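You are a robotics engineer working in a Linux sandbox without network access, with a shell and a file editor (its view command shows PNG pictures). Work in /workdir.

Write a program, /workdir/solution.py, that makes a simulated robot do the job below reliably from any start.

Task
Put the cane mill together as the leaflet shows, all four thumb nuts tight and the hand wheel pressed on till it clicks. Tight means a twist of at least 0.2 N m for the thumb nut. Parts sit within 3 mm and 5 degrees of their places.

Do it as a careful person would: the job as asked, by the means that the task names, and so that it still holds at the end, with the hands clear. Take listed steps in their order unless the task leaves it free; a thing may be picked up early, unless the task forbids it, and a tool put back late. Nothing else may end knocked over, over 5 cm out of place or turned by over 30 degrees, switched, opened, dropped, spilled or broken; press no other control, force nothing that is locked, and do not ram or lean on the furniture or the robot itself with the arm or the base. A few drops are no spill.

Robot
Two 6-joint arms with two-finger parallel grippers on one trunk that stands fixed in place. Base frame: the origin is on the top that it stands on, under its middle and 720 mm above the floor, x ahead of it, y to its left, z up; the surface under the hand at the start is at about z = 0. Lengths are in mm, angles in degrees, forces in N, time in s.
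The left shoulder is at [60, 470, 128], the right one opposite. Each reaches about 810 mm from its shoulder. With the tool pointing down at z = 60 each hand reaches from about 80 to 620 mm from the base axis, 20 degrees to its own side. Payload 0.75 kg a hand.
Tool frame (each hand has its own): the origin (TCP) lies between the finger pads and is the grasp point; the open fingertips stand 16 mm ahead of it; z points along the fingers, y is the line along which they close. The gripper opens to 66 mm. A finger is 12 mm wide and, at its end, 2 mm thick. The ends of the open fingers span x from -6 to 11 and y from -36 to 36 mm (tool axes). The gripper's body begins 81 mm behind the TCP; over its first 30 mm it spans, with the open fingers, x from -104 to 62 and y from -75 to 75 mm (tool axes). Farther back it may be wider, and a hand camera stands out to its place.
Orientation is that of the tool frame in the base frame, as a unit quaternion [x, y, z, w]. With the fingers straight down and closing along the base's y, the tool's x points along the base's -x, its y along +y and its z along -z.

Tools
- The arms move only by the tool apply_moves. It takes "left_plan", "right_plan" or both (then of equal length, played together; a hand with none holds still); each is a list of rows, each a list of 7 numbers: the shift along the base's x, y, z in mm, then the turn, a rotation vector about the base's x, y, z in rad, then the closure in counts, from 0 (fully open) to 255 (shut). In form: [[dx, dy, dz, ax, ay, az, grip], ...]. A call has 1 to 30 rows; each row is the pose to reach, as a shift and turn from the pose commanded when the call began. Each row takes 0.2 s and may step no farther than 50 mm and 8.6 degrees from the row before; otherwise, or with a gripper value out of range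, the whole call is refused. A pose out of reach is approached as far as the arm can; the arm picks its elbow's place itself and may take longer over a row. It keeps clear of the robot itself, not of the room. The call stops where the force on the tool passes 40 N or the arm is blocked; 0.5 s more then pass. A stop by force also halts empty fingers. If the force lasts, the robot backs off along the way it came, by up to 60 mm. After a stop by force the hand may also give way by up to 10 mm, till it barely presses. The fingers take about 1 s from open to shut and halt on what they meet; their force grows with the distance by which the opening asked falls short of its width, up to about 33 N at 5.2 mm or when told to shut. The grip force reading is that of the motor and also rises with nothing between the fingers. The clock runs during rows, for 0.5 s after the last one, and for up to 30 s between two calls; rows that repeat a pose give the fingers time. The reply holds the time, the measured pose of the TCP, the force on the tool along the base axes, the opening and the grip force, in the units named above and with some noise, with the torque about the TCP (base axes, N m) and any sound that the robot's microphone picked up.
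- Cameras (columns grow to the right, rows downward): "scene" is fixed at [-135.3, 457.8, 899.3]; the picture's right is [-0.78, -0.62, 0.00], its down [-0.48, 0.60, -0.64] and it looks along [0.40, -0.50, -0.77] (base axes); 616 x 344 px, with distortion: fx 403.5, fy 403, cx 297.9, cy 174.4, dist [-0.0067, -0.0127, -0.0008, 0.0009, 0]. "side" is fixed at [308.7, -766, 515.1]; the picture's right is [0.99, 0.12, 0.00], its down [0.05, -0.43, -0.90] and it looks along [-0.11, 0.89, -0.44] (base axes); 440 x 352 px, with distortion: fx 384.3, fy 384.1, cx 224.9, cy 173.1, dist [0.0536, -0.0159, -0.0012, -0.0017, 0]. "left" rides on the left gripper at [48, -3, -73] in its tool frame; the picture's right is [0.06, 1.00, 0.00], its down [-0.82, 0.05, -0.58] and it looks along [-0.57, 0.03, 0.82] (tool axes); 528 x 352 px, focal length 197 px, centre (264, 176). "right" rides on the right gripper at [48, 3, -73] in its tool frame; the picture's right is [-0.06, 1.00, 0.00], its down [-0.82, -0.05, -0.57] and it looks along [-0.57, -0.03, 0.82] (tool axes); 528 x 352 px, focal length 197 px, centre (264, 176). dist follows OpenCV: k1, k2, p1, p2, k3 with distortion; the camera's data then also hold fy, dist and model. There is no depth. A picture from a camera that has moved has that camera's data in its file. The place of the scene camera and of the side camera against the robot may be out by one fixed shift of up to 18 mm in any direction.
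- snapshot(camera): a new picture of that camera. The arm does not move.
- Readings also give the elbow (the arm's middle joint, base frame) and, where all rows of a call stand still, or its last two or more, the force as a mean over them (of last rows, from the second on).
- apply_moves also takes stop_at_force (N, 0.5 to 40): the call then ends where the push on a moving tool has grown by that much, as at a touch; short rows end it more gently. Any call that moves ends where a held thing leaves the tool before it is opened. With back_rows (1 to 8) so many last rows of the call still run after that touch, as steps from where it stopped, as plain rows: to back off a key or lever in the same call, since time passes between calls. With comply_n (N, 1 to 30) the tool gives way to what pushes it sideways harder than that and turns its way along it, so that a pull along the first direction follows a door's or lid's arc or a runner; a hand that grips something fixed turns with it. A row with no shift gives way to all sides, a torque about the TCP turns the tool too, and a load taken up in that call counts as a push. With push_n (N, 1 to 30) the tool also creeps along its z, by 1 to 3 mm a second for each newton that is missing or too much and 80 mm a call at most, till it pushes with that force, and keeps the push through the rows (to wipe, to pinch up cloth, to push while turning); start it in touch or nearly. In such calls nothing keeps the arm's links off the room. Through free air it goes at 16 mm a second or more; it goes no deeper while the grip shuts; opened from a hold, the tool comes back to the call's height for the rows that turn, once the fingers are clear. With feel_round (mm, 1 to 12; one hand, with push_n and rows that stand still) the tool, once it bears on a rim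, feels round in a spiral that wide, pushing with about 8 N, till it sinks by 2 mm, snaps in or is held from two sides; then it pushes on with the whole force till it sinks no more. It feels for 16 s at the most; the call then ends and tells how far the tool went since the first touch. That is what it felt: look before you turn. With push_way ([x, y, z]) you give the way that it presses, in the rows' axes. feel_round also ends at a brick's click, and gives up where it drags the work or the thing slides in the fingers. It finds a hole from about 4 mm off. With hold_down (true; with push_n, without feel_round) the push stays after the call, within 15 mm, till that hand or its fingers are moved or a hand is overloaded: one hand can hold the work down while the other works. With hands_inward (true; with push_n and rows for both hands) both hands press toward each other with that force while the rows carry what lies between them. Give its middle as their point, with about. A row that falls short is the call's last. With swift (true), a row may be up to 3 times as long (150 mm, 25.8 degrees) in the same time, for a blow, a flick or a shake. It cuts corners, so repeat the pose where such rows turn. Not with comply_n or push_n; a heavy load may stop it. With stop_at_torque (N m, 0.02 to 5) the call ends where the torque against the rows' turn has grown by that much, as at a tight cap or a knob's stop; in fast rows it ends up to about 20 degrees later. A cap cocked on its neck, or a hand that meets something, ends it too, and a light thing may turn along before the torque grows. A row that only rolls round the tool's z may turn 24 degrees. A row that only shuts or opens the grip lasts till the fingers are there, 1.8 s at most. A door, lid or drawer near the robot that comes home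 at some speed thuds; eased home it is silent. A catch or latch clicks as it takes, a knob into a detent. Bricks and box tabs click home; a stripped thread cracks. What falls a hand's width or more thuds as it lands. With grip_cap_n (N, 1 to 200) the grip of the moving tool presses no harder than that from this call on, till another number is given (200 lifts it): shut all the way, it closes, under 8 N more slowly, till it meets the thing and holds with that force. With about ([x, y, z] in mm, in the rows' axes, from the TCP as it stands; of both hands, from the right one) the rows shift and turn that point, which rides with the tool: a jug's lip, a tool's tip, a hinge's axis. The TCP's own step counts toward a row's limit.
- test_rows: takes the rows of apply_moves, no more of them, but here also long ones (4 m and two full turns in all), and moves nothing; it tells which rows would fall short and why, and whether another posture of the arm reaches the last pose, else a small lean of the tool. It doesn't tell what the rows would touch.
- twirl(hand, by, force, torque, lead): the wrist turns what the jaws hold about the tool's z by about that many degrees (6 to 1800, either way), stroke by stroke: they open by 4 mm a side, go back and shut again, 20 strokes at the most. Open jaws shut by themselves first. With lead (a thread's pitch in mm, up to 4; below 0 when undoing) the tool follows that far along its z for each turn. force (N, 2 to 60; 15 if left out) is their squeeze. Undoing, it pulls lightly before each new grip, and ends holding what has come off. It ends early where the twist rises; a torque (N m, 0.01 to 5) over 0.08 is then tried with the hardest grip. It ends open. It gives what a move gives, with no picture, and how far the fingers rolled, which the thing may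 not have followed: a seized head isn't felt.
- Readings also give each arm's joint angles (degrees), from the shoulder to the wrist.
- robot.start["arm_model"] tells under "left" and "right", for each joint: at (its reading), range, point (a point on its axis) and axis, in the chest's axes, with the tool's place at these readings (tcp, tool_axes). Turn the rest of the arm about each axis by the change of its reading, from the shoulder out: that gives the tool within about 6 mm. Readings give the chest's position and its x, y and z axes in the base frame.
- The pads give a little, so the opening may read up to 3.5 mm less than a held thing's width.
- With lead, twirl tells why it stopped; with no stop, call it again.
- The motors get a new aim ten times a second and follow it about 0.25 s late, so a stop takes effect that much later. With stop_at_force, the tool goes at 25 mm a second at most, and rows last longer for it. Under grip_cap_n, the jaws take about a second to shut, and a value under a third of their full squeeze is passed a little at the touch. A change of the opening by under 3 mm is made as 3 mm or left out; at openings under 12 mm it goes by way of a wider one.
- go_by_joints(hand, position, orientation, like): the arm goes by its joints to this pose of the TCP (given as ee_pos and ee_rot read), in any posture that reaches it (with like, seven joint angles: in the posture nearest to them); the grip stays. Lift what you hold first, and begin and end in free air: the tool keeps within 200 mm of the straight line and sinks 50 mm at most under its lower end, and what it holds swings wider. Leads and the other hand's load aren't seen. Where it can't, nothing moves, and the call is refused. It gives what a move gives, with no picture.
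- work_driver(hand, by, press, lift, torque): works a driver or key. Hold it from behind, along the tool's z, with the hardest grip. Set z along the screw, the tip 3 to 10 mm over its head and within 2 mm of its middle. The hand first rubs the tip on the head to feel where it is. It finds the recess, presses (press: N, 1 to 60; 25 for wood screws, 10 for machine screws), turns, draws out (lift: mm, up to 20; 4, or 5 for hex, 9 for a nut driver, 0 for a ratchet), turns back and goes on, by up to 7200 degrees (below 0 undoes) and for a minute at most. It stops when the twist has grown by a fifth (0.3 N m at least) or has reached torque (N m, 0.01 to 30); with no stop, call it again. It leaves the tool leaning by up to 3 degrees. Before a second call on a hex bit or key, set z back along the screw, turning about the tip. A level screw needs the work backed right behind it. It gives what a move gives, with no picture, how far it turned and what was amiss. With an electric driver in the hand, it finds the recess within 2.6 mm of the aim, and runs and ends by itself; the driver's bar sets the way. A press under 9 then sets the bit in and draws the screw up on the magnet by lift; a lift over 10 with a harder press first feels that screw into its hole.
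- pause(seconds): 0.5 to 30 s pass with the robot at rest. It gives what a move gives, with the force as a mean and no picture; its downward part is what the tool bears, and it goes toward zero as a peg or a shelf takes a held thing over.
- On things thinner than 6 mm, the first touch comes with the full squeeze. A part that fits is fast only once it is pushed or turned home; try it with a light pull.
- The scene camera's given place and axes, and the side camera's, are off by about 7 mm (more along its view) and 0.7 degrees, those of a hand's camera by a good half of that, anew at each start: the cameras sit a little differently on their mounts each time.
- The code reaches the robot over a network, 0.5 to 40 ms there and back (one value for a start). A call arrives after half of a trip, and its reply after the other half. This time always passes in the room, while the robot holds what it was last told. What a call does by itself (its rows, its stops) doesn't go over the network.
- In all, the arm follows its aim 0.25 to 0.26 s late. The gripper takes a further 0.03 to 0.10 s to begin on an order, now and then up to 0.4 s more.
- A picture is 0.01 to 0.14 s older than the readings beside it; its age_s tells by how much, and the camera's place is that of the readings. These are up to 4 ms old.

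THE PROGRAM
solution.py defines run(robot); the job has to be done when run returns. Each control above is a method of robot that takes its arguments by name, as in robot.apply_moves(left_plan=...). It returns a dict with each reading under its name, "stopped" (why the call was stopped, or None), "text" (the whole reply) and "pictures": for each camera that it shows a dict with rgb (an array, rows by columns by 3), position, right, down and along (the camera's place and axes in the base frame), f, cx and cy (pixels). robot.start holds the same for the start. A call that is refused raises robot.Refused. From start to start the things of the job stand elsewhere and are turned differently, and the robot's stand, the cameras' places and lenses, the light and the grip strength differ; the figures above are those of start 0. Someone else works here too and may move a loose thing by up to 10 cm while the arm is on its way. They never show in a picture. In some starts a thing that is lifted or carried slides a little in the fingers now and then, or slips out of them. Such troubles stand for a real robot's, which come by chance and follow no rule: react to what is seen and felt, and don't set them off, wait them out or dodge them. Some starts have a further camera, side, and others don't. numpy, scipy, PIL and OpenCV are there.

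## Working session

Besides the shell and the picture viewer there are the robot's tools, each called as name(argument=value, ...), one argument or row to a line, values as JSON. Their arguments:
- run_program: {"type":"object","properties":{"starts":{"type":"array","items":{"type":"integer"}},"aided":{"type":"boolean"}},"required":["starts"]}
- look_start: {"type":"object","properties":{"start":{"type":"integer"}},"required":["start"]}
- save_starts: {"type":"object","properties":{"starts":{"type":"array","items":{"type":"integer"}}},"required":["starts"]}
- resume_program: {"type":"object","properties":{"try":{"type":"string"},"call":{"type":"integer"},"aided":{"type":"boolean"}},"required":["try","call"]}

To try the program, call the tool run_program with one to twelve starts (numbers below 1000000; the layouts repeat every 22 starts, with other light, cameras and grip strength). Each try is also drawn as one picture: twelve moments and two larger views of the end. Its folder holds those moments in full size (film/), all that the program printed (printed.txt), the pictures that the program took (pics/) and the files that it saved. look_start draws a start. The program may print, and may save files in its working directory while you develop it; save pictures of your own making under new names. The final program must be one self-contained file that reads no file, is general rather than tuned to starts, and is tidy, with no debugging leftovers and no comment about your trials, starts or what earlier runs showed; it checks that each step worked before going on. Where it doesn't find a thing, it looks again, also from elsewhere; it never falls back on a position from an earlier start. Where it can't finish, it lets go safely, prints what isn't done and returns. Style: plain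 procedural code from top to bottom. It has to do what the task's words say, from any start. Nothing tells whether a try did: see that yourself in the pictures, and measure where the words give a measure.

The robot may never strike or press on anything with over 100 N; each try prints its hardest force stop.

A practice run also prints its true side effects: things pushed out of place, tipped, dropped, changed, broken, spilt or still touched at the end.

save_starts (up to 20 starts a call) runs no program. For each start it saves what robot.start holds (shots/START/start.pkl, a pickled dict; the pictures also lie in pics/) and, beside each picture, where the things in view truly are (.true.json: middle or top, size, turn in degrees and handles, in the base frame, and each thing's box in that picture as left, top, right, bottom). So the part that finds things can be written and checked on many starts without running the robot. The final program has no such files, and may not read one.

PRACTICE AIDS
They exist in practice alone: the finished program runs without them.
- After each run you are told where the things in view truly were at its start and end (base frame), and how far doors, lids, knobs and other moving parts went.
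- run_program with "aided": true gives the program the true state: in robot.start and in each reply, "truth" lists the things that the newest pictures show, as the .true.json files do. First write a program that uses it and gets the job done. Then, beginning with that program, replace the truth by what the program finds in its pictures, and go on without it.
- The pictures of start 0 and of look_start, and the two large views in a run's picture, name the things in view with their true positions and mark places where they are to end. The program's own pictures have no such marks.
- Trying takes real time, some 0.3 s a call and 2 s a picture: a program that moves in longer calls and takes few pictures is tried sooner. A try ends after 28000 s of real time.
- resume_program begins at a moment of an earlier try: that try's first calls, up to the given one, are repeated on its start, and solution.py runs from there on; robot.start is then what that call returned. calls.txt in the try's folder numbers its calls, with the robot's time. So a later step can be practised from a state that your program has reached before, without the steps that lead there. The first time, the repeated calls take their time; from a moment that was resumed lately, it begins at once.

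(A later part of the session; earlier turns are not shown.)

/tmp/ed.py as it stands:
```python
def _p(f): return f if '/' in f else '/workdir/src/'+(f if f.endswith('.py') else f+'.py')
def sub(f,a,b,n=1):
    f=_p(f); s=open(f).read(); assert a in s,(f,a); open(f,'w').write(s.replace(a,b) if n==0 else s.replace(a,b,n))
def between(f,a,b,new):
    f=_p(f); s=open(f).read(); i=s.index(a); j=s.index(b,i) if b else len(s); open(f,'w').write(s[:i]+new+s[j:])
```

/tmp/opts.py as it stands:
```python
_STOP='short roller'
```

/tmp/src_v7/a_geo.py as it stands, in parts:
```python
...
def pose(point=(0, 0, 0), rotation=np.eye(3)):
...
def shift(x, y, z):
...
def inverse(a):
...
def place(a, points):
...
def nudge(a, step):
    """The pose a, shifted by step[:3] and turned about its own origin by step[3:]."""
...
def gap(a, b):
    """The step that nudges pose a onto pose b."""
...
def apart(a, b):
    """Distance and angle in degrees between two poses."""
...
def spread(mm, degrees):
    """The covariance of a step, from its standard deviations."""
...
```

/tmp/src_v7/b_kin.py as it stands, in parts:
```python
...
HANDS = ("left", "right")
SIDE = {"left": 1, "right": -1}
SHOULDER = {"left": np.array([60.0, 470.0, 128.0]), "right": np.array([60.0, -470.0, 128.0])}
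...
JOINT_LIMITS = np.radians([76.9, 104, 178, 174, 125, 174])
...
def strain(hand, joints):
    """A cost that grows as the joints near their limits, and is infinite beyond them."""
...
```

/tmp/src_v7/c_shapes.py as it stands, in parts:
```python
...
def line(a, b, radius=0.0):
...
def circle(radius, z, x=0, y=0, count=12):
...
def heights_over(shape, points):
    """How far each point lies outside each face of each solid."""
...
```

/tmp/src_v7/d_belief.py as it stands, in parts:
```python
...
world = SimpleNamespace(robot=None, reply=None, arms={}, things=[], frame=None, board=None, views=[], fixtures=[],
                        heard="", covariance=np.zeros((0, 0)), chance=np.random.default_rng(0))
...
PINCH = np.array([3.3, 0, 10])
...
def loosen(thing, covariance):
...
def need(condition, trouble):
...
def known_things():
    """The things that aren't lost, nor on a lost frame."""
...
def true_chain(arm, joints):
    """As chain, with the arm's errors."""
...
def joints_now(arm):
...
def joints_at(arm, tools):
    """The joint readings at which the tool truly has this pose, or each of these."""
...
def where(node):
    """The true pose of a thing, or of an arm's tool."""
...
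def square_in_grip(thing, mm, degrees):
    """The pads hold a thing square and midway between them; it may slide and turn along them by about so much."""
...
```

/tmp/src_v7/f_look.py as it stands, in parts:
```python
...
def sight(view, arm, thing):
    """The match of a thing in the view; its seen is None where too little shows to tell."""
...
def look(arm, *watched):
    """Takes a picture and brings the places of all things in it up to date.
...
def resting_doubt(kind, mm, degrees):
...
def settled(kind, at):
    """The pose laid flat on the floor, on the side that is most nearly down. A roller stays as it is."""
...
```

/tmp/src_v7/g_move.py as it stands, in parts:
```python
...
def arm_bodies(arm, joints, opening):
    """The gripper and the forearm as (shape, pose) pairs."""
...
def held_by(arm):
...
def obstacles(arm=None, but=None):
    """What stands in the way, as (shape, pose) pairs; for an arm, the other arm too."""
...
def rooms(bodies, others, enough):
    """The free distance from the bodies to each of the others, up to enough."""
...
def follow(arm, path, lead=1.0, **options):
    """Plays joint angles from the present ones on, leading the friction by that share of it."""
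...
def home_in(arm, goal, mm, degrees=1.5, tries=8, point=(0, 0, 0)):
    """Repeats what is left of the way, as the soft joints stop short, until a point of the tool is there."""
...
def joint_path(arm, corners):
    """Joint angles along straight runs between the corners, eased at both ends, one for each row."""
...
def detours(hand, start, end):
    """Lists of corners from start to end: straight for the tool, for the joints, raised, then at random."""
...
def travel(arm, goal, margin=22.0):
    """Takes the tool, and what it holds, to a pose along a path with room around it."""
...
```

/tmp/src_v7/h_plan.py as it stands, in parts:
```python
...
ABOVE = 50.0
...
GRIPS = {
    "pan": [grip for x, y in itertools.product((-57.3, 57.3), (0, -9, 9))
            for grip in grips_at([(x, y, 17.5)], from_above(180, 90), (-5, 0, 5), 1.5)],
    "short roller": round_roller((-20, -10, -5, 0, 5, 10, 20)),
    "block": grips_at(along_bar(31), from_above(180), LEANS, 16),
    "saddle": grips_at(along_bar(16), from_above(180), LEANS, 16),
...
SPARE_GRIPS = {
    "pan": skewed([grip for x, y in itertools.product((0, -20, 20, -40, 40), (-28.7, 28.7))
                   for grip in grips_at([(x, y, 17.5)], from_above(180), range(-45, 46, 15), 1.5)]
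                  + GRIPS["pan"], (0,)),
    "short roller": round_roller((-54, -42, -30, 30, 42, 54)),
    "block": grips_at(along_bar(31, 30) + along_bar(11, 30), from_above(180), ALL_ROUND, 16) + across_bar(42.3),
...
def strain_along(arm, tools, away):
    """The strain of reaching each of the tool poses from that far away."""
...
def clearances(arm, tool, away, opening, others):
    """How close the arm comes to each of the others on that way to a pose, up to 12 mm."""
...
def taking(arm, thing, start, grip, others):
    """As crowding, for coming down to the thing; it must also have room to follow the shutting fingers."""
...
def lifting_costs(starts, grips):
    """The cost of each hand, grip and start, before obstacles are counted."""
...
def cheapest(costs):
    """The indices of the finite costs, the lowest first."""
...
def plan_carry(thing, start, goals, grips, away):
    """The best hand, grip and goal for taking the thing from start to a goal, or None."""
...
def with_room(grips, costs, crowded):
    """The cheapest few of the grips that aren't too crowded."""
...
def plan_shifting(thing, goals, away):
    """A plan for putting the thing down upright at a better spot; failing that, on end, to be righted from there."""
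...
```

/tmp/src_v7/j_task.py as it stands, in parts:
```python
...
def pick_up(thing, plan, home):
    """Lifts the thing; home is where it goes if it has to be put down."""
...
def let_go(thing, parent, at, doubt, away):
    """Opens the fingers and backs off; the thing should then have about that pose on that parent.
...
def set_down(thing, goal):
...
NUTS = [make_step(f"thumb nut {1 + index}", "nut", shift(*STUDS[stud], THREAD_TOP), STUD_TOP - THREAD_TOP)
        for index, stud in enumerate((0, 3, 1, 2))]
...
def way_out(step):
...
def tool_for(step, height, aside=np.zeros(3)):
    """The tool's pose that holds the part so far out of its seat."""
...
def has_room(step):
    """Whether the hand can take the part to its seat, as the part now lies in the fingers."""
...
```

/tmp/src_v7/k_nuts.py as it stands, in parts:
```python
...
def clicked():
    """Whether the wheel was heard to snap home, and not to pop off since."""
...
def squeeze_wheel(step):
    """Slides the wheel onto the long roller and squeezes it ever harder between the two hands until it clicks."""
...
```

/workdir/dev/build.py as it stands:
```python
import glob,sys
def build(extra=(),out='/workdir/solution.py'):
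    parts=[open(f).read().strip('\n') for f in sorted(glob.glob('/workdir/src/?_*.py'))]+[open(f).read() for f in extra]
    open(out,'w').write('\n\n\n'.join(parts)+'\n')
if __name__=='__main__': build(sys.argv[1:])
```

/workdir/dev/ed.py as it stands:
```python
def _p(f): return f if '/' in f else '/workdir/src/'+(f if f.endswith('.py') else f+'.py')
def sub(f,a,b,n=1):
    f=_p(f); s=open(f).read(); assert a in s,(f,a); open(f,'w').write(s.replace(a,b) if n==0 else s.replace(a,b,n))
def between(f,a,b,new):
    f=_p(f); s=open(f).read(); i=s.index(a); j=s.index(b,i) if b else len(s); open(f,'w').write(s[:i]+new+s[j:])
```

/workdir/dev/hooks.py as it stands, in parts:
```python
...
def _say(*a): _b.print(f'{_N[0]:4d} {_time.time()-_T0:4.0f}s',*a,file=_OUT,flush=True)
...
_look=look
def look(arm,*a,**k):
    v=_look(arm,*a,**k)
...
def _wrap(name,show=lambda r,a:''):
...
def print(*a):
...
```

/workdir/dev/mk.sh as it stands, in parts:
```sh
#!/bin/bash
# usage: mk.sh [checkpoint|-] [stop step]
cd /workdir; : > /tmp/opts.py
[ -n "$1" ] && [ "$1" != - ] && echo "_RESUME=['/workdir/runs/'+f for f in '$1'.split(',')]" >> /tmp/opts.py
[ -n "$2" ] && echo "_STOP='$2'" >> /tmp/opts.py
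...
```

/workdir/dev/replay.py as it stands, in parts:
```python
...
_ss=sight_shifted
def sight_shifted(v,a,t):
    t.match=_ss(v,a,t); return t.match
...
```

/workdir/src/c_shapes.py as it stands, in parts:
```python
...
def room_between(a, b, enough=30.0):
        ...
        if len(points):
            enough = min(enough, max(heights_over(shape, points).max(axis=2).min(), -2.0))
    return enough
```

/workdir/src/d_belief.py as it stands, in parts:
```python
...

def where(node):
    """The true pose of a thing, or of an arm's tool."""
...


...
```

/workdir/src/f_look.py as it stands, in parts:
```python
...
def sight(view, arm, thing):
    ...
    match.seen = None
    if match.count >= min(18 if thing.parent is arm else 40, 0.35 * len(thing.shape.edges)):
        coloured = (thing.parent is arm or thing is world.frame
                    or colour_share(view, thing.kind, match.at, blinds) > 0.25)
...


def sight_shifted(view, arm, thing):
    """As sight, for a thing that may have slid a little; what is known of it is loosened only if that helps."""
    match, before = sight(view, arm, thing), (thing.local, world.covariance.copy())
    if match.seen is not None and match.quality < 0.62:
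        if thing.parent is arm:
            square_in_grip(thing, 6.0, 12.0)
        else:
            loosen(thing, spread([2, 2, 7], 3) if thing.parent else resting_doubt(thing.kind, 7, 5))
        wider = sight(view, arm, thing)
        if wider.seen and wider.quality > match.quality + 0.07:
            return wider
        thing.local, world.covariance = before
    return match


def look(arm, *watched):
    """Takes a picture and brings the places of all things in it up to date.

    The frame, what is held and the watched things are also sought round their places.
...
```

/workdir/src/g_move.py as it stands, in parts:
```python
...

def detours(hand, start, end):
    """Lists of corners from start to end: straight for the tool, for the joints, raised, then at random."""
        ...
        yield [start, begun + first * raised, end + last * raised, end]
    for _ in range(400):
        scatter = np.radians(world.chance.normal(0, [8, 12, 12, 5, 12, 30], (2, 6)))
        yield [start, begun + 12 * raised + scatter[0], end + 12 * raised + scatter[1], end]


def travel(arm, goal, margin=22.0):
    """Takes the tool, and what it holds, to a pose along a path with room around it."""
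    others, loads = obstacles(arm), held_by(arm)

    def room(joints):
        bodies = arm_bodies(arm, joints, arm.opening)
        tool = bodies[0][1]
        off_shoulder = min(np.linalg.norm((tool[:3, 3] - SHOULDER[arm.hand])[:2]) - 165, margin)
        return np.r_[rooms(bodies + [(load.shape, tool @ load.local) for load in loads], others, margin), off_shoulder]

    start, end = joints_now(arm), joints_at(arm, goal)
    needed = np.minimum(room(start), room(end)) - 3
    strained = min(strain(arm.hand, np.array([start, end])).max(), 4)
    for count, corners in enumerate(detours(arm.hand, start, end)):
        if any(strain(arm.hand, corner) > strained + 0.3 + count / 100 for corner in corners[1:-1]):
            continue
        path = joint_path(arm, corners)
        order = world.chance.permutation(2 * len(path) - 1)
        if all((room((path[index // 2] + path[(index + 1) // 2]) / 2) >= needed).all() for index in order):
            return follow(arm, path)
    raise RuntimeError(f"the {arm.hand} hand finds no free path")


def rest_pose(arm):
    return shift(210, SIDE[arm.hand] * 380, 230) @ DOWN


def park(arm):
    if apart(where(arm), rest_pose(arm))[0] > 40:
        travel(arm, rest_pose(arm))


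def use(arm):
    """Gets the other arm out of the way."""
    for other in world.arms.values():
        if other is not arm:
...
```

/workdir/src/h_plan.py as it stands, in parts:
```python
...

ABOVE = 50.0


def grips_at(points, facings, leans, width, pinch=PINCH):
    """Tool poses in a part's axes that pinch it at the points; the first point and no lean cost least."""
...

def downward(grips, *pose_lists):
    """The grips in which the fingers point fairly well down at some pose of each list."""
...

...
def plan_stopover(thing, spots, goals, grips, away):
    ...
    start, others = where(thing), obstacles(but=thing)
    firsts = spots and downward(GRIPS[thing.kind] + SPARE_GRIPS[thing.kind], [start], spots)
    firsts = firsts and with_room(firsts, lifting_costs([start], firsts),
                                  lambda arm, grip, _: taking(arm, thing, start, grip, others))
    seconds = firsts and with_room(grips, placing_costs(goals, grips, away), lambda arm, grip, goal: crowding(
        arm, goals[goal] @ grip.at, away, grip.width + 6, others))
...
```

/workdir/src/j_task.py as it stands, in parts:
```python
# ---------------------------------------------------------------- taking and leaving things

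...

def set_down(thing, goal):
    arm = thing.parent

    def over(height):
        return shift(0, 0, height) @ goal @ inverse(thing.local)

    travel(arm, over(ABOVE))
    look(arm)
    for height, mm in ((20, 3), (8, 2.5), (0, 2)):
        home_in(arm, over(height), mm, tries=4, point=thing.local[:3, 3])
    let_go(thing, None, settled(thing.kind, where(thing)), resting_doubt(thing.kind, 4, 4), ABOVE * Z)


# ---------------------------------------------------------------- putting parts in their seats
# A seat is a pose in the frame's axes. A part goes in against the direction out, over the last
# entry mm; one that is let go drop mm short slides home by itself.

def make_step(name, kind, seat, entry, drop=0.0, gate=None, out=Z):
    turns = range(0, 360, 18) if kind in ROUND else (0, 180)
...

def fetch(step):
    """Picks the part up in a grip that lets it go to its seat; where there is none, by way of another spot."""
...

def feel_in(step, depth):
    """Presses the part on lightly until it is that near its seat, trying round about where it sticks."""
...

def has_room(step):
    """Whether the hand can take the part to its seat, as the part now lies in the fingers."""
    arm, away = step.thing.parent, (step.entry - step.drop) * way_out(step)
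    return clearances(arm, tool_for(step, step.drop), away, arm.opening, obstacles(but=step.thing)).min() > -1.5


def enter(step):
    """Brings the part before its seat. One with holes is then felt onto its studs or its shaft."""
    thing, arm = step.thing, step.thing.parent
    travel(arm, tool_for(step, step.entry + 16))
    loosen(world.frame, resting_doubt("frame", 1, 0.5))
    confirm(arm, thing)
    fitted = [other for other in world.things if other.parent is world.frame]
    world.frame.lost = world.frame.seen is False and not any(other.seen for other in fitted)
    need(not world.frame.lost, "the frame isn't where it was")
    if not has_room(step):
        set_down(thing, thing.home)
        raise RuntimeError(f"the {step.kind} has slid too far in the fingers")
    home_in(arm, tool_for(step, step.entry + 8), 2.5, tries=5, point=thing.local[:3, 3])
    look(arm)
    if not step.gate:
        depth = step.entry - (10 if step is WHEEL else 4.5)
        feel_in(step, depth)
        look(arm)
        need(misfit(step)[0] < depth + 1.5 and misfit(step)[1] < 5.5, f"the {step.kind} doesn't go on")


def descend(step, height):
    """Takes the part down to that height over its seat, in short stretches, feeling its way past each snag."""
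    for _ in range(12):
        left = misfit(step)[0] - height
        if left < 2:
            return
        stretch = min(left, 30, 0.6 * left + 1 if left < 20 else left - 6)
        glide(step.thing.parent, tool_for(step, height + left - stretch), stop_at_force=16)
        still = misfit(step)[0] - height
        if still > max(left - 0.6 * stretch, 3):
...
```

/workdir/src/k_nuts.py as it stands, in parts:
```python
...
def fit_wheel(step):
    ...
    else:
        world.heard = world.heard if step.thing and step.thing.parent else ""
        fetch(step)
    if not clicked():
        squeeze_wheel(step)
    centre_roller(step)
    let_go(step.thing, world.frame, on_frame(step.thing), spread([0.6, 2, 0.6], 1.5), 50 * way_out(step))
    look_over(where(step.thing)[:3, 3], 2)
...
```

run_program(
  starts=[92,104],
)

```text
start 92: the program ran to its end; ended at 19 s after 506 calls; force stops 0; side effects: none; picture: runs/055_start92/film.png
truly, at the start (base frame, mm): cane mill frame middle [259.0, -30.0, 93.0], turned -89.0 degrees; short roller middle [100.0, 194.0, 35.0], turned 1.0 degrees; long roller middle [174.0, 194.0, 35.0], turned 1.0 degrees; juice pan middle [285.0, 130.0, 24.0], turned -89.0 degrees; nylon block middle [288.0, 261.0, 33.0], turned -89.0 degrees; brass saddle middle [292.0, -181.0, 24.0], turned -89.0 degrees; nylon block middle [289.0, 206.0, 33.0], turned -89.0 degrees; brass saddle middle [157.0, -184.0, 24.0], turned -89.0 degrees; mill cover middle [297.0, -284.0, 23.0], turned -89.0 degrees; thumb nut middle [115.0, 57.0, 20.0], turned -89.0 degrees; thumb nut middle [116.0, -3.0, 20.0], turned -89.0 degrees; thumb nut middle [118.0, -63.0, 20.0], turned -89.0 degrees; thumb nut middle [119.0, -123.0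, 20.0], turned -89.0 degrees; hand wheel middle [154.0, -289.0, 41.0], turned -89.0 degrees; cane mill leaflet middle [496.0, 18.0, 333.0], turned -90.0 degrees; cane mill board middle [214.0, -31.0, 12.0], turned -89.0 degrees
truly, at the end (base frame, mm): cane mill frame middle [259.0, -30.0, 93.0], turned -89.0 degrees; short roller middle [100.0, 194.0, 35.0], turned 1.0 degrees; long roller middle [174.0, 194.0, 35.0], turned 1.0 degrees; juice pan middle [285.0, 130.0, 24.0], turned -89.0 degrees; nylon block middle [288.0, 261.0, 33.0], turned -89.0 degrees; brass saddle middle [292.0, -181.0, 24.0], turned -89.0 degrees; nylon block middle [289.0, 206.0, 33.0], turned -89.0 degrees; brass saddle middle [157.0, -184.0, 24.0], turned -89.0 degrees; mill cover middle [297.0, -284.0, 23.0], turned -89.0 degrees; thumb nut middle [115.0, 57.0, 20.0], turned -89.0 degrees; thumb nut middle [116.0, -3.0, 20.0], turned -89.0 degrees; thumb nut middle [118.0, -63.0, 20.0], turned -89.0 degrees; thumb nut middle [119.0, -123.0, 20.0], turned -89.0 degrees; hand wheel middle [154.0, -289.0, 41.0], turned -89.0 degrees; cane mill board middle [214.0, -31.0, 12.0], turned -89.0 degrees

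start 104: the program ran to its end; ended at 28 s after 506 calls; force stops 0; side effects: none; picture: runs/055_start104/film.png
truly, at the start (base frame, mm): cane mill frame middle [252.0, 26.0, 93.0], turned -92.0 degrees; short roller middle [103.0, 257.0, 35.0], turned -2.0 degrees; long roller middle [177.0, 254.0, 35.0], turned -2.0 degrees; juice pan middle [286.0, 186.0, 24.0], turned -92.0 degrees; nylon block middle [294.0, 315.0, 33.0], turned -92.0 degrees; brass saddle middle [277.0, -126.0, 24.0], turned -92.0 degrees; nylon block middle [293.0, 260.0, 33.0], turned -92.0 degrees; brass saddle middle [143.0, -123.0, 24.0], turned -92.0 degrees; mill cover middle [278.0, -229.0, 23.0], turned -92.0 degrees; thumb nut middle [112.0, 120.0, 20.0], turned -92.0 degrees; thumb nut middle [110.0, 60.0, 20.0], turned -92.0 degrees; thumb nut middle [109.0, 0.0, 20.0], turned -92.0 degrees; thumb nut middle [107.0, -60.0, 20.0], turned -92.0 degrees; hand wheel middle [135.0, -227.0, 41.0], turned -92.0 degrees
truly, at the end (base frame, mm): cane mill frame middle [252.0, 26.0, 93.0], turned -92.0 degrees; short roller middle [103.0, 257.0, 35.0], turned -2.0 degrees; long roller middle [177.0, 254.0, 35.0], turned -2.0 degrees; juice pan middle [286.0, 186.0, 24.0], turned -92.0 degrees; nylon block middle [294.0, 315.0, 33.0], turned -92.0 degrees; brass saddle middle [277.0, -126.0, 24.0], turned -92.0 degrees; nylon block middle [293.0, 260.0, 33.0], turned -92.0 degrees; brass saddle middle [143.0, -123.0, 24.0], turned -92.0 degrees; mill cover middle [278.0, -229.0, 23.0], turned -92.0 degrees; thumb nut middle [112.0, 120.0, 20.0], turned -92.0 degrees; thumb nut middle [110.0, 60.0, 20.0], turned -92.0 degrees; thumb nut middle [109.0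, 0.0, 20.0], turned -92.0 degrees; thumb nut middle [107.0, -60.0, 20.0], turned -92.0 degrees; hand wheel middle [135.0, -227.0, 41.0], turned -92.0 degrees; cane mill board middle [207.0, 28.0, 12.0], turned -92.0 degrees
```

```bash
cd /workdir/dev && cp /tmp/solution_v7.py ../solution.py && cat > t43.py <<'E'
from lib import *
import collections,re
R=sum([pickle.load(open(f,'rb')) for f in glob.glob('/workdir/runs/055_*/probe.pkl')],[])
print(collections.Counter(re.sub(r'[\d.]+','N',r[3])[:100] for r in R).most_common(6))
for lo in range(-4,60,8):
    r=[x for x in R if lo<=x[2]<lo+8]; print(lo,len(r),sum('body' in x[3] for x in r))
for x in sorted(R,key=lambda x:-x[2]):
    if 'body' in x[3]: print(x[0][0],x[1][:3,3].round(),x[1][:3,0].round(1),x[1][:3,2].round(1),round(x[2],1),np.degrees(x[4]).round(),re.findall(r'row \d:|short by [\d.]+',x[3]))
E
python3 t43.py | head -60
```

```text
[('every row is in reach', 819), ("right hand would fall short: row N (row N: the arm would meet the robot's body; short by N mm and N ", 60), ("left hand would fall short: row N (row N: the arm would meet the robot's body; short by N mm and N d", 51), ('right hand would fall short: row N (row N: joint N at its end (N is at the shoulder); short by N mm ', 36), ('left hand would fall short: row N (row N: joint N at its end (N is at the shoulder); short by N mm a', 29), ('right hand would fall short: row N, N (row N: joint N at its end (N is at the shoulder); short by N ', 4)]
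-4 1 1
4 15 0
12 30 6
20 69 10
28 127 13
36 210 29
44 260 34
52 288 18
l [118. -80. 100.] [ 0.9 -0.1 -0.5] [-0.5 -0.  -0.9] 58.5 [-75.  49.  41. -27.  96. 109.] ['row 4:', 'short by 86.0']
l [ 85.  82. 170.] [ 0.7 -0.6 -0.5] [-0.5  0.2 -0.9] 57.5 [-74.  16.  85. -24.  96. 147.] ['row 4:', 'short by 57.0']
l [ 99.  78. 174.] [ 0.6 -0.4 -0.6] [-0.5  0.3 -0.8] 57.2 [-72.  26.  72. -26. 111. 138.] ['row 4:', 'short by 53.0']
r [112. -66. 153.] [ 0.5  0.2 -0.8] [-0.7 -0.4 -0.6] 57.2 [  67.   36.   67.   38.  118. -133.] ['row 4:', 'short by 49.0']
r [100.  -8. 176.] [ 0.9  0.1 -0.4] [-0.4 -0.1 -0.9] 57.1 [  76.   29.   61.   22.  101. -110.] ['row 4:', 'short by 73.0']
r [ 118. -104.   71.] [ 0.4  0.5 -0.8] [-0.6 -0.5 -0.6] 56.5 [  68.   38.   79.   26.  110. -161.] ['row 4:', 'short by 41.0']
l [119.   0. 117.] [ 0.9 -0.2 -0.4] [-0.4  0.2 -0.9] 56.2 [-75.  38.  59. -20. 101. 116.] ['row 4:', 'short by 69.0']
r [140. -31. 151.] [ 0.9  0.3 -0.4] [-0.3 -0.3 -0.9] 55.7 [  75.   35.   57.   11.  110. -121.] ['row 4:', 'short by 52.0']
l [ 98.  -4. 157.] [ 0.8 -0.2 -0.6] [-0.6 -0.  -0.8] 55.6 [-72.  29.  69. -34.  93. 118.] ['row 4:', 'short by 73.0']
r [112.  34. 108.] [ 0.6  0.3 -0.8] [-0.8 -0.2 -0.6] 55.4 [  70.   54.   39.   44.  113. -125.] ['row 4:', 'short by 69.0']
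r [107.  66.  77.] [ 0.7  0.5 -0.6] [-0.6 -0.1 -0.8] 55.1 [  74.   56.   36.   33.  104. -133.] ['row 4:', 'short by 86.0']
l [110.  -1. 137.] [ 0.7 -0.2 -0.7] [-0.7  0.3 -0.7] 55.0 [-71.  49.  42. -37. 120. 117.] ['row 4:', 'short by 68.0']
l [ 95.  78. 170.] [ 0.8 -0.1 -0.6] [-0.6  0.2 -0.8] 54.0 [-71.  23.  78. -30. 106. 117.] ['row 4:', 'short by 56.0']
r [ 98. -26. 143.] [ 0.8  0.1 -0.5] [-0.5  0.1 -0.8] 53.6 [  71.   19.   88.   35.   79. -119.] ['row 4:', 'short by 66.0']
l [115.  61. 157.] [ 0.9 -0.1 -0.4] [-0.4  0.2 -0.9] 53.5 [-74.  23.  76. -19.  99. 115.] ['row 4:', 'short by 56.0']
r [ 94. -52. 172.] [ 0.7  0.6 -0.5] [-0.5 -0.2 -0.8] 52.7 [  74.   25.   72.   25.  104. -142.] ['row 4:', 'short by 59.0']
l [130.  49. 164.] [ 1.  -0.1 -0.3] [-0.2  0.1 -1. ] 52.4 [-75.  21.  74. -12.  95. 112.] ['row 4:', 'short by 45.0']
r [118. -25. 139.] [ 0.6  0.4 -0.7] [-0.6 -0.3 -0.7] 52.3 [  70.   41.   56.   32.  115. -133.] ['row 4:', 'short by 54.0']
l [ 86.  93. 138.] [ 0.8  0.  -0.6] [-0.6  0.  -0.8] 51.8 [-68.  16.  96. -36.  89. 120.] ['row 4:', 'short by 57.0']
l [134.   2. 111.] [ 0.9 -0.2 -0.3] [-0.3  0.2 -0.9] 51.6 [-76.  37.  60. -13.  99. 116.] ['row 4:', 'short by 62.0']
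l [129.  -9. 122.] [ 0.6 -0.6 -0.5] [-0.4  0.3 -0.9] 51.3 [-75.  49.  37. -18. 118. 143.] ['row 4:', 'short by 61.0']
l [122. -53. 112.] [ 0.9 -0.2 -0.3] [-0.3 -0.  -0.9] 50.9 [-76.  39.  55. -18.  90. 116.] ['row 4:', 'short by 75.0']
l [100. -10. 126.] [ 0.8 -0.3 -0.5] [-0.5 -0.  -0.9] 50.5 [-74.  30.  70. -28.  88. 125.] ['row 4:', 'short by 77.0']
r [103.  59.  64.] [ 0.7  0.4 -0.6] [-0.6 -0.1 -0.8] 49.6 [  74.   53.   43.   31.  100. -132.] ['row 4:', 'short by 87.0']
r [106. -34. 130.] [ 0.7  0.2 -0.7] [-0.7 -0.1 -0.7] 49.5 [  69.   30.   76.   35.   97. -125.] ['row 4:', 'short by 60.0']
r [ 93. -83. 138.] [ 0.8  0.5 -0.3] [-0.4  0.  -0.9] 49.5 [  74.    9.   98.   22.   77. -138.] ['row 4:', 'short by 56.0']
r [  92. -105.  113.] [ 0.6  0.4 -0.7] [-0.6 -0.3 -0.7] 49.4 [  70.   25.   88.   30.  101. -146.] ['row 4:', 'short by 50.0']
r [121. 110.  48.] [ 0.9  0.1 -0.4] [-0.4  0.1 -0.9] 49.1 [  75.   54.   41.   27.   86. -113.] ['row 4:', 'short by 88.0']
r [125.  22.  82.] [ 0.7  0.7 -0.3] [-0.3 -0.1 -0.9] 48.9 [  76.   38.   63.   17.   89. -148.] ['row 4:', 'short by 57.0']
r [ 101. -103.  121.] [ 0.5  0.3 -0.8] [-0.6 -0.6 -0.6] 48.5 [  73.   37.   72.   24.  121. -143.] ['row 4:', 'short by 51.0']
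r [108. -74. 125.] [ 0.5  0.6 -0.6] [-0.5 -0.4 -0.8] 48.1 [  73.   31.   73.   22.  109. -153.] ['row 4:', 'short by 50.0']
l [104.  45. 134.] [ 0.9 -0.1 -0.5] [-0.5  0.1 -0.9] 47.8 [-72.  24.  80. -26.  91. 117.] ['row 4:', 'short by 64.0']
l [115.  74. 117.] [ 0.5 -0.4 -0.8] [-0.5  0.6 -0.6] 47.6 [-73.  41.  63. -23. 121. 146.] ['row 4:', 'short by 51.0']
r [119. -86.  75.] [ 0.3  0.6 -0.8] [-0.5 -0.6 -0.6] 47.5 [  71.   41.   70.   21.  114. -163.] ['row 4:', 'short by 46.0']
l [107.  88.  94.] [ 0.7 -0.1 -0.7] [-0.6  0.2 -0.8] 47.5 [-68.  25.  90. -31.  93. 130.] ['row 4:', 'short by 52.0']
r [109. -61. 122.] [ 0.9  0.2 -0.4] [-0.4 -0.1 -0.9] 47.1 [  72.   20.   87.   23.   87. -125.] ['row 4:', 'short by 55.0']
r [104.  52.  38.] [ 0.8  0.4 -0.5] [-0.5 -0.1 -0.8] 46.9 [  74.   48.   56.   30.   89. -135.] ['row 4:', 'short by 89.0']
l [144.  12.  68.] [ 1.  -0.1 -0.3] [-0.3  0.2 -0.9] 46.7 [-75.  37.  67. -12.  92. 113.] ['row 4:', 'short by 51.0']
l [113. -23. 107.] [ 0.6 -0.4 -0.7] [-0.6  0.2 -0.7] 46.5 [-72.  51.  42. -34. 113. 130.] ['row 4:', 'short by 70.0']
r [ 103. -107.   34.] [ 0.8  0.2 -0.6] [-0.6 -0.1 -0.8] 46.4 [  67.   26.  102.   31.   79. -141.] ['row 4:', 'short by 47.0']
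r [ 92. -49. 173.] [ 0.8  0.4 -0.5] [-0.5 -0.2 -0.9] 46.3 [  74.   25.   71.   25.  103. -131.] ['row 4:', 'short by 64.0']
l [153.  25.  50.] [ 0.8 -0.5 -0.4] [-0.2  0.4 -0.9] 46.1 [-76.  44.  60.  -6. 102. 137.] ['row 4:', 'short by 53.0']
l [102.  46. 134.] [ 0.9 -0.1 -0.5] [-0.5  0.  -0.9] 45.9 [-72.  20.  85. -27.  86. 121.] ['row 4:', 'short by 62.0']
l [ 95.  34. 171.] [ 0.6 -0.5 -0.6] [-0.6  0.3 -0.8] 45.7 [-73.  35.  59. -31. 114. 136.] ['row 4:', 'short by 62.0']
r [ 89. -96. 111.] [ 0.8  0.1 -0.5] [-0.5 -0.1 -0.8] 45.3 [  71.   16.   98.   29.   84. -124.] ['row 4:', 'short by 59.0']
r [107.  37. 113.] [ 0.6  0.1 -0.8] [-0.8 -0.1 -0.6] 45.2 [  69.   48.   49.   45.  105. -117.] ['row 4:', 'short by 74.0']
l [ 99.   9. 126.] [ 0.8 -0.1 -0.6] [-0.6 -0.1 -0.8] 44.9 [-70.  24.  84. -39.  81. 124.] ['row 4:', 'short by 68.0']
r [104. -14. 139.] [ 0.8  0.2 -0.5] [-0.5 -0.2 -0.8] 44.9 [  74.   35.   60.   25.  105. -121.] ['row 4:', 'short by 69.0']
r [125. -47.  99.] [ 0.6  0.5 -0.7] [-0.5 -0.4 -0.8] 44.4 [  72.   42.   61.   21.  114. -146.] ['row 4:', 'short by 54.0']
r [ 94.  39. 120.] [ 0.7  0.4 -0.7] [-0.6 -0.2 -0.7] 44.4 [  74.   52.   37.   37.  113. -124.] ['row 4:', 'short by 81.0']
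l [114. -22. 107.] [ 0.6 -0.5 -0.6] [-0.6  0.2 -0.7] 44.4 [-71.  49.  46. -34. 110. 138.] ['row 4:', 'short by 66.0']
```

```bash
cd /workdir/dev && cat > t44.py <<'E'
from lib import *
import re
R=sum([pickle.load(open(f,'rb')) for f in glob.glob('/workdir/runs/055_*/probe.pkl')],[])
R=[x for x in R if 'joint' not in x[3]]
im=np.full((560,1500,3),255,'u1')
for x in R:
    bad='body' in x[3]; s=SIDE[x[0]]; m=place(x[1],[-100,0,-115]); col=(0,0,255) if bad else (0,160,0)
    cv2.circle(im,(int(100+m[0]*1.3),int(280-s*m[1]*1.1)),2,col,-1)
    cv2.circle(im,(int(600+m[0]*1.3),int(540-m[2]*1.3)),2,col,-1)
    cv2.circle(im,(int(1250+s*np.degrees(x[4][5])*1.3),int(540-np.degrees(x[4][4])*4)),2,col,-1)
cv2.line(im,(100,0),(100,560),0);cv2.line(im,(0,280),(480,280),0);cv2.line(im,(600,0),(600,560),0);cv2.line(im,(1250,0),(1250,560),0)
cv2.imwrite('/tmp/m.png',im)
print([x[3] for x in R if 'body' in x[3]][:3])
E
python3 t44.py
```

```text
["right hand would fall short: row 4 (row 4: the arm would meet the robot's body; short by 52.0 mm and 139.0 degrees; another posture of the arm reaches the last pose)", "right hand would fall short: row 4 (row 4: the arm would meet the robot's body; short by 78.0 mm and 155.0 degrees; another posture of the arm reaches the last pose)", "right hand would fall short: row 4 (row 4: the arm would meet the robot's body; short by 86.0 mm and 172.0 degrees; another posture of the arm reaches the last pose)"]
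```

View /tmp/m.png

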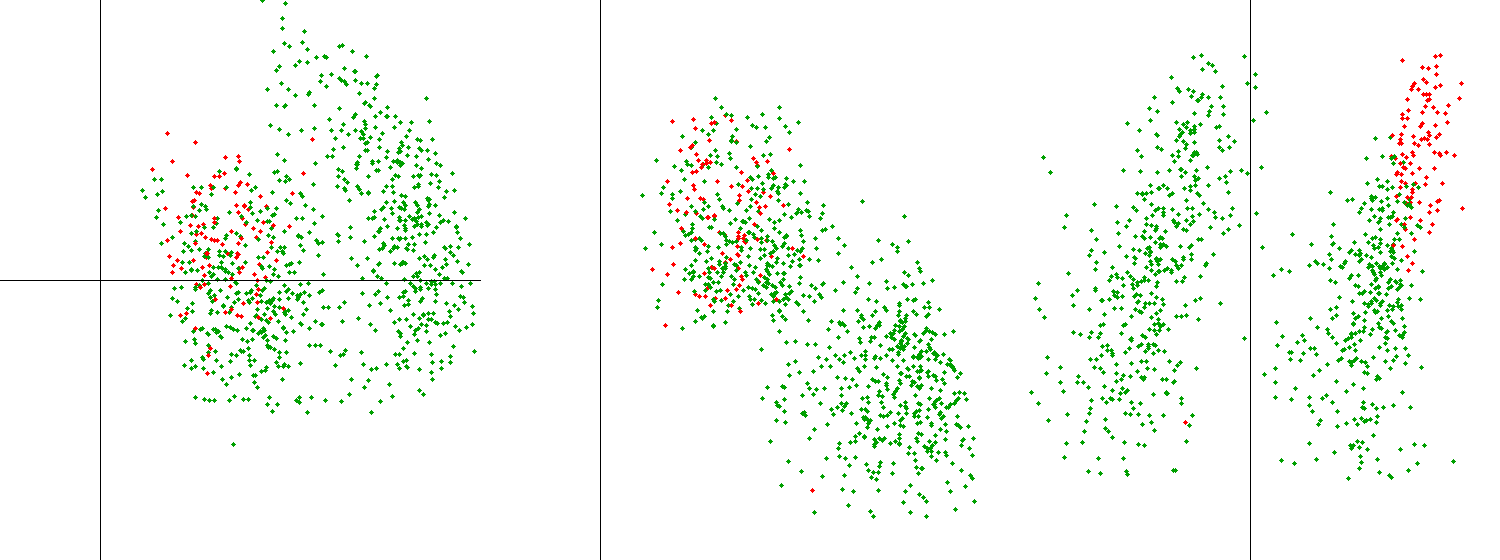

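```bash
cd /workdir/dev && python3 - <<'E'
from ed import *
# 1. too little of a held thing in sight
sub('f_look','''    if match.count >= min(18 if thing.parent is arm else 40, 0.35 * len(thing.shape.edges)):
''','''    edges = len(thing.shape.edges)
    if match.count >= (0.18 * edges if thing.parent is arm else min(40, 0.35 * edges)):
''')
# 2. wider search in the fingers
between('f_look','def sight_shifted','def look(','''def sight_shifted(view, arm, thing):
    """As sight, for a thing that may have slid or turned; what is known of it is loosened only if that helps."""
    match = sight(view, arm, thing)
    for doubted, degrees in ((0.62, 12), (0.48, 35))[:2 if thing.parent is arm else 1]:
        before = thing.local, world.covariance.copy()
        if match.seen is not None and match.quality < doubted:
            if thing.parent is arm:
                square_in_grip(thing, 6.0, degrees)
            else:
                loosen(thing, spread([2, 2, 7], 3) if thing.parent else resting_doubt(thing.kind, 7, 5))
            wider = sight(view, arm, thing)
            if wider.seen and wider.quality > match.quality + max(0.07, degrees / 200):
                return wider
            thing.local, world.covariance = before
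    return match


''')
# 3. depth of overlap; room must grow along a path
sub('c_shapes','enough = min(enough, max(heights_over(shape, points).max(axis=2).min(), -2.0))','enough = min(enough, heights_over(shape, points).max(axis=2).min())')
between('g_move','def travel(','def rest_pose','''def travel(arm, goal, margin=22.0):
    """Takes the tool, and what it holds, to a pose along a path with room around it.

    Where an end of the path has less room than the margin, the path leads away from what is near.
    """
    others, loads = obstacles(arm), held_by(arm)

    def room(joints):
        bodies = arm_bodies(arm, joints, arm.opening)
        tool = bodies[0][1]
        off_shoulder = min(np.linalg.norm((tool[:3, 3] - SHOULDER[arm.hand])[:2]) - 165, margin)
        bodies += [(load.shape, tool @ load.local) for load in loads]
        return tool, np.r_[rooms(bodies, others, margin), off_shoulder]

    def roomy(joints, slope):
        tool, free = room(joints)
        needed = [there + slope * np.dot(apart(at, tool), [1, 1.5]) for at, there in ends]
        return (free > np.minimum(np.min(needed, axis=0), margin) - 3).all()

    start, end = joints_now(arm), joints_at(arm, goal)
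    ends = room(start), room(end)
    need(ends[1][1][:-1].min() > -2, f"the {arm.hand} hand has no room where it is to go")
    strained = min(strain(arm.hand, np.array([start, end])).max(), 4)
    for slope in (0.4, 0.1, 0):
        for count, corners in enumerate(detours(arm.hand, start, end, 40 if slope else 400)):
            if any(strain(arm.hand, corner) > strained + 0.3 + count / 100 for corner in corners[1:-1]):
                continue
            path = joint_path(arm, corners)
            order = world.chance.permutation(2 * len(path) - 1)
            if all(roomy((path[index // 2] + path[(index + 1) // 2]) / 2, slope) for index in order):
                return follow(arm, path)
    raise RuntimeError(f"the {arm.hand} hand finds no free path")


''')
sub('g_move','def detours(hand, start, end):','def detours(hand, start, end, most):')
sub('g_move','    for _ in range(400):\n        scatter','    for _ in range(most):\n        scatter')
# 4. putting down what has turned in the fingers
between('j_task','def set_down','# ------','''def set_down(thing, goal):
    """Puts the thing down. The hand makes up for a small turn in the fingers; after a larger one it lands aslant."""
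    arm, planned = thing.parent, goal @ thing.grip.at

    def over(height):
        change = gap(planned, goal @ inverse(thing.local))
        tool = nudge(planned, change * np.radians(6) / max(np.linalg.norm(change[3:]), np.radians(6)))
        wanted, lowest = [place(at, thing.shape.skin)[:, 2].min() for at in (goal, tool @ thing.local)]
        return shift(0, 0, height + wanted - lowest) @ tool

    travel(arm, over(ABOVE))
    look(arm)
    for height, mm in ((20, 3), (8, 2.5), (0, 2)):
        home_in(arm, over(height), mm, tries=4, point=thing.local[:3, 3])
    let_go(thing, None, settled(thing.kind, where(thing)), resting_doubt(thing.kind, 4, 4), ABOVE * Z)


''')
E
grep -n "settled(" ../src/*.py | cut -c1-150
```

```text
../src/f_look.py:214:def settled(kind, at):
../src/i_find.py:17:        world.frame = add_thing("frame", settled("frame", found.at), resting_doubt("frame", 30, 10))
../src/i_find.py:68:            return settled(kind, found.at)
../src/i_find.py:98:    thing.parent, thing.local = None, settled(thing.kind, where(thing))
../src/i_find.py:100:    flat = settled(thing.kind, at)
../src/j_task.py:79:    let_go(thing, None, settled(thing.kind, where(thing)), resting_doubt(thing.kind, 4, 4), ABOVE * Z)
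```

```bash
cd /workdir/dev && python3 - <<'E'
from ed import *
sub('j_task','''    let_go(thing, None, settled(thing.kind, where(thing)), resting_doubt(thing.kind, 4, 4), ABOVE * Z)
''','''    let_go(thing, None, settled(thing.kind, where(thing)), resting_doubt(thing.kind, 4, 4), ABOVE * Z)
    thing.lost = thing.seen is False
    need(not thing.lost, f"the {thing.kind} isn't where it was put down")
''')
between('j_task','def has_room','def enter','')
between('j_task','def fetch','def feel_in','''def has_room(step):
    """Whether the hand can take the part to its seat, as the part now lies in the fingers."""
    arm, tool, away = step.thing.parent, tool_for(step, step.drop), (step.entry - step.drop) * way_out(step)
    return (reaches(arm, tool) and reaches(arm, pose(away) @ tool)
            and clearances(arm, tool, away, arm.opening, obstacles(but=step.thing)).min() > -1.5)


def take(step, things):
    """Picks up the first of the things that a hand can take: for its seat, or else for a better spot."""
    frame = where(world.frame)
    goals = [frame @ pose(step.drop * step.out) @ seat for seat in step.seats]
    away = (step.entry + 15 - step.drop) * way_out(step)
    for step.thing in sorted(things, key=lambda thing: apart(where(thing), goals[0])[0]):
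        plan = plan_carry(step.thing, where(step.thing), goals, GRIPS[step.kind], away)
        if plan:
            step.arm, step.grip = plan.arm, plan.grip
            step.seat = pose(-step.drop * step.out) @ inverse(frame) @ plan.goal
            return pick_up(step.thing, plan, where(step.thing))
        plan, step.grip = plan_shifting(step.thing, goals, away), None
        if plan:
            return pick_up(step.thing, plan, plan.goal)
    raise RuntimeError(f"no hand can take the {step.kind}")


def fetch(step):
    """Gets the part into a grip that lets it go to its seat, putting it down and taking it anew if need be."""
    for _ in range(5):
        if step.thing and step.thing.parent:
            if step.thing.grip is step.grip and has_room(step):
                return
            set_down(step.thing, step.thing.home)
        take(step, [thing for thing in known_things() if thing.kind == step.kind and not thing.parent])
    raise RuntimeError(f"no hand can bring the {step.kind} to its seat")


''')
sub('j_task','''    if not has_room(step):
        set_down(thing, thing.home)
        raise RuntimeError(f"the {step.kind} has slid too far in the fingers")
''','''    need(has_room(step), f"the {step.kind} has slid too far in the fingers")
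''')
E
grep -n "step.thing = \|thing=None\|\.home" ../src/*.py | cut -c1-160
```

```text
../src/j_task.py:43:    thing.home = home
../src/j_task.py:91:                           entry=entry, drop=drop, gate=gate, out=out, thing=None)
../src/j_task.py:158:            set_down(step.thing, step.thing.home)
../src/l_run.py:48:        if not attempt(set_down, thing, thing.home) and is_arm(thing.parent):
```

```bash
cd /workdir/dev && python3 - <<'E'
from ed import *
between('j_task','def take(step','def fetch','''def take(step):
    """Picks up a part that a hand can take, the last tried or the nearest: for its seat, or else for a better spot."""
    frame = where(world.frame)
    goals = [frame @ pose(step.drop * step.out) @ seat for seat in step.seats]
    away = (step.entry + 15 - step.drop) * way_out(step)
    loose = [thing for thing in world.things if thing.kind == step.kind and not thing.parent]
    for thing in sorted(loose, key=lambda thing: (thing is not step.thing, apart(where(thing), goals[0])[0])):
        step.thing, step.grip = thing, None
        plan = plan_carry(thing, where(thing), goals, GRIPS[step.kind], away)
        if plan:
            step.arm, step.grip = plan.arm, plan.grip
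            step.seat = pose(-step.drop * step.out) @ inverse(frame) @ plan.goal
            return pick_up(thing, plan, where(thing))
        stopover = plan_shifting(thing, goals, away)
        if stopover:
            return pick_up(thing, stopover, stopover.goal)
    raise RuntimeError(f"no hand can take the {step.kind}")


''')
sub('j_task','''        take(step, [thing for thing in known_things() if thing.kind == step.kind and not thing.parent])
''','''        take(step)
''')
sub('k_nuts','''    else:
        world.heard = world.heard if step.thing and step.thing.parent else ""
        fetch(step)
    if not clicked():
        squeeze_wheel(step)
''','''    elif not step.thing or not step.thing.parent:
        world.heard = ""
    if not clicked():
        fetch(step)
        squeeze_wheel(step)
''')
sub('d_belief','''def where(node):''','''def reaches(arm, tool):
    """Whether the joints, within their limits, bring the tool about to that pose."""
    return apart(true_chain(arm, np.clip(joints_at(arm, tool), -JOINT_LIMITS, JOINT_LIMITS))[0], tool)[0] < 12


def where(node):''')
sub('h_plan','''def downward(''','''def tight_grips(thing, grips, others):
    """For a thing in a tight spot: the grips that come nearest to having room, varied over and over to gain more."""
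    start, others = where(thing), others + [(thing.shape, where(thing))]

    def tried(arm, grip, step):
        skew = pose(PINCH) @ nudge(np.eye(4), step) @ pose(-PINCH) @ grip.skew
        tool, free = start @ grip.at @ skew, -np.inf
        if np.isfinite(strain_along(arm, tool, ABOVE * Z)) and apart(skew, np.eye(4))[1] < 18:
            free = clearances(arm, tool, ABOVE * Z, grip.opening, others).min()
        return SimpleNamespace(arm=arm, grip=grip, step=step, skew=skew, free=free)

    pairs = world.chance.permutation(list(cheapest(lifting_costs([start], grips))))[:1500]
    tries = [tried(world.arms[HANDS[hand]], grips[which], np.zeros(6)) for hand, which, _ in pairs]
    for most in (60, 40, 25, 15, 10, 8, 8, 8, 8, 8, 8):
        tries = sorted(tries, key=lambda one: -one.free)[:most]
        tries += [tried(one.arm, one.grip, np.clip(one.step + world.chance.normal(0, LEEWAY / 3), -LEEWAY, LEEWAY))
                  for one in tries for _ in range(150 // most)]
    return [SimpleNamespace(**{**vars(one.grip), "skew": one.skew})
            for one in sorted(tries, key=lambda one: -one.free)[:20] if one.free > 1]


def downward(''')
sub('h_plan','ABOVE = 50.0\n','ABOVE = 50.0\n# How far a grip may be varied, as a step of the tool.\nLEEWAY = np.r_[1.0, 3.0, 2.0, np.radians([10, 6, 8])]\n')
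between('h_plan','    firsts = spots and downward','    seconds =','''    usable = spots and downward(GRIPS[thing.kind] + SPARE_GRIPS[thing.kind], [start], spots)
    firsts = usable and with_room(usable, lifting_costs([start], usable),
                                  lambda arm, grip, _: taking(arm, thing, start, grip, others))
    if usable and len(firsts) < 15:
        firsts += tight_grips(thing, usable, others)
''')
E
cat > t45.py <<'E'
from t39 import *
import multiprocessing as mp
def one(a):
    fx,fy,xr,yr=a; nuts=scene(fx,fy,0); thing=nuts[1]; thing.local=shift(fx+xr,fy+yr,12)
    frame=where(world.frame); goals=[frame@s for s in NUTS[0].seats]; t=time.time()
    s=plan_carry(thing,where(thing),goals,GRIPS['nut'],22*Z); how='direct' if s else 'shift'
    s=s or plan_shifting(thing,goals,22*Z)
    if not s: return f'{a} NONE {time.time()-t:.0f}s'
    tool=where(thing)@s.grip.at@s.grip.skew
    return f'{a} {how} {s.arm.hand} free {clearances(s.arm,tool,ABOVE*Z,s.grip.opening,obstacles()).min():.1f} z{(tool[:3,2]*57).round()} x{tool[:3,0].round(1)} open {s.grip.opening} skew {(gap(np.eye(4),s.grip.skew)*[1,1,1,57,57,57]).round()} {time.time()-t:.0f}s'
if __name__=='__main__':
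    with mp.Pool(2) as P:
        for r in P.imap(one,[(fx,fy,xr,yr) for fx,fy in((252,27),(252,0)) for xr in (-105,-98) for yr in (-30,0,11,40)]): print(r,flush=True)
E
time python3 t45.py
```

```text
(252, 27, -105, -30) shift left free 1.5 z[ -7.  -3. -56.] x[ 0.9  0.4 -0.1] open 66 skew [  0. -15.   0.   0.   0.   0.] 60s
(252, 27, -105, 0) shift left free 1.5 z[ -2. -14. -55.] x[ 0.9  0.4 -0.1] open 40.7 skew [  0.  -2.   0. -12.   0.   0.] 42s
(252, 27, -105, 11) shift left free 4.4 z[ -4.  -7. -56.] x[ 0.9  0.5 -0.1] open 66 skew [ -2. -14.  -1.  -5.   1.  -6.] 53s
(252, 27, -105, 40) direct left free 1.5 z[ -6.   5. -56.] x[ 0.8 -0.6 -0.1] open 45.7 skew [0. 0. 0. 0. 0. 0.] 0s
(252, 27, -98, -30) shift right free 4.5 z[  1.  10. -56.] x[ 0.9 -0.4 -0.1] open 40.7 skew [-0.  4. -2. 10.  5.  1.] 69s
(252, 27, -98, 0) shift left free 2.4 z[ -3.  -6. -57.] x[ 0.9  0.5 -0.1] open 66 skew [ -1. -19.   2.  -5.   2.  -5.] 53s
(252, 27, -98, 11) shift left free 2.2 z[ -2. -12. -56.] x[ 0.9 -0.4  0.1] open 66 skew [ -2.  11.  -5. -12.   3.   2.] 91s
(252, 27, -98, 40) shift left free 5.9 z[ -4.  -4. -57.] x[ 1.   0.3 -0.1] open 66 skew [ -2. -12.  -1.  -3.   3.  -4.] 106s
(252, 0, -105, -30) shift right free 3.4 z[ -7.   3. -56.] x[ 0.9 -0.4 -0.1] open 66 skew [ 0. 15.  0.  0.  0.  0.] 51s
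(252, 0, -105, 0) shift right free 1.4 z[ -2.  12. -56.] x[ 1.   0.2 -0. ] open 40.7 skew [ 0.  2.  0. 12.  0.  0.] 85s
(252, 0, -105, 11) shift right free 4.3 z[ -0.  11. -56.] x[0.8 0.5 0.1] open 40.7 skew [-1.  3. -1. 10.  6.  2.] 87s
(252, 0, -105, 40) direct left free 1.5 z[ -6.   5. -56.] x[ 0.8 -0.6 -0.1] open 45.7 skew [0. 0. 0. 0. 0. 0.] 0s
(252, 0, -98, -30) shift right free 4.5 z[  3.  10. -56.] x[ 0.9 -0.4 -0. ] open 40.7 skew [-0.  4. -1. 10.  6.  2.] 89s
(252, 0, -98, 0) shift right free 3.2 z[ -2.  -0. -57.] x[ 0.9 -0.4 -0. ] open 66 skew [-2. 16. -1. -1.  6.  1.] 78s
(252, 0, -98, 11) shift right free 2.2 z[ -1.  15. -55.] x[0.9 0.4 0.1] open 66 skew [ -2. -12.  -4.  14.   5.   1.] 78s
(252, 0, -98, 40) shift left free 6.0 z[ -3.  -3. -57.] x[ 1.   0.3 -0.1] open 66 skew [  1. -13.  -1.  -2.   4.   7.] 83s
real	8m40.555s
user	15m50.414s
sys	0m1.342s
```

```bash
cd /workdir && cat >> dev/hooks.py <<'E'
_detours=detours; _travel=travel; _DT=[]
def detours(*a):
    _DT.append(0)
    for c in _detours(*a):
        _DT[-1]+=1; yield c
def travel(arm,goal):
    _DT.clear(); t=_time.time()
    try: return _travel(arm,goal)
    finally: _say('   TRAVEL',_DT,f'{_time.time()-t:.1f}s')
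_wrap('tight_grips',lambda r,a:f'{len(r)}')
E
dev/mk.sh - && awk 'length>120' src/*.py
```

```text
undefined: set()
smoke ok []
```

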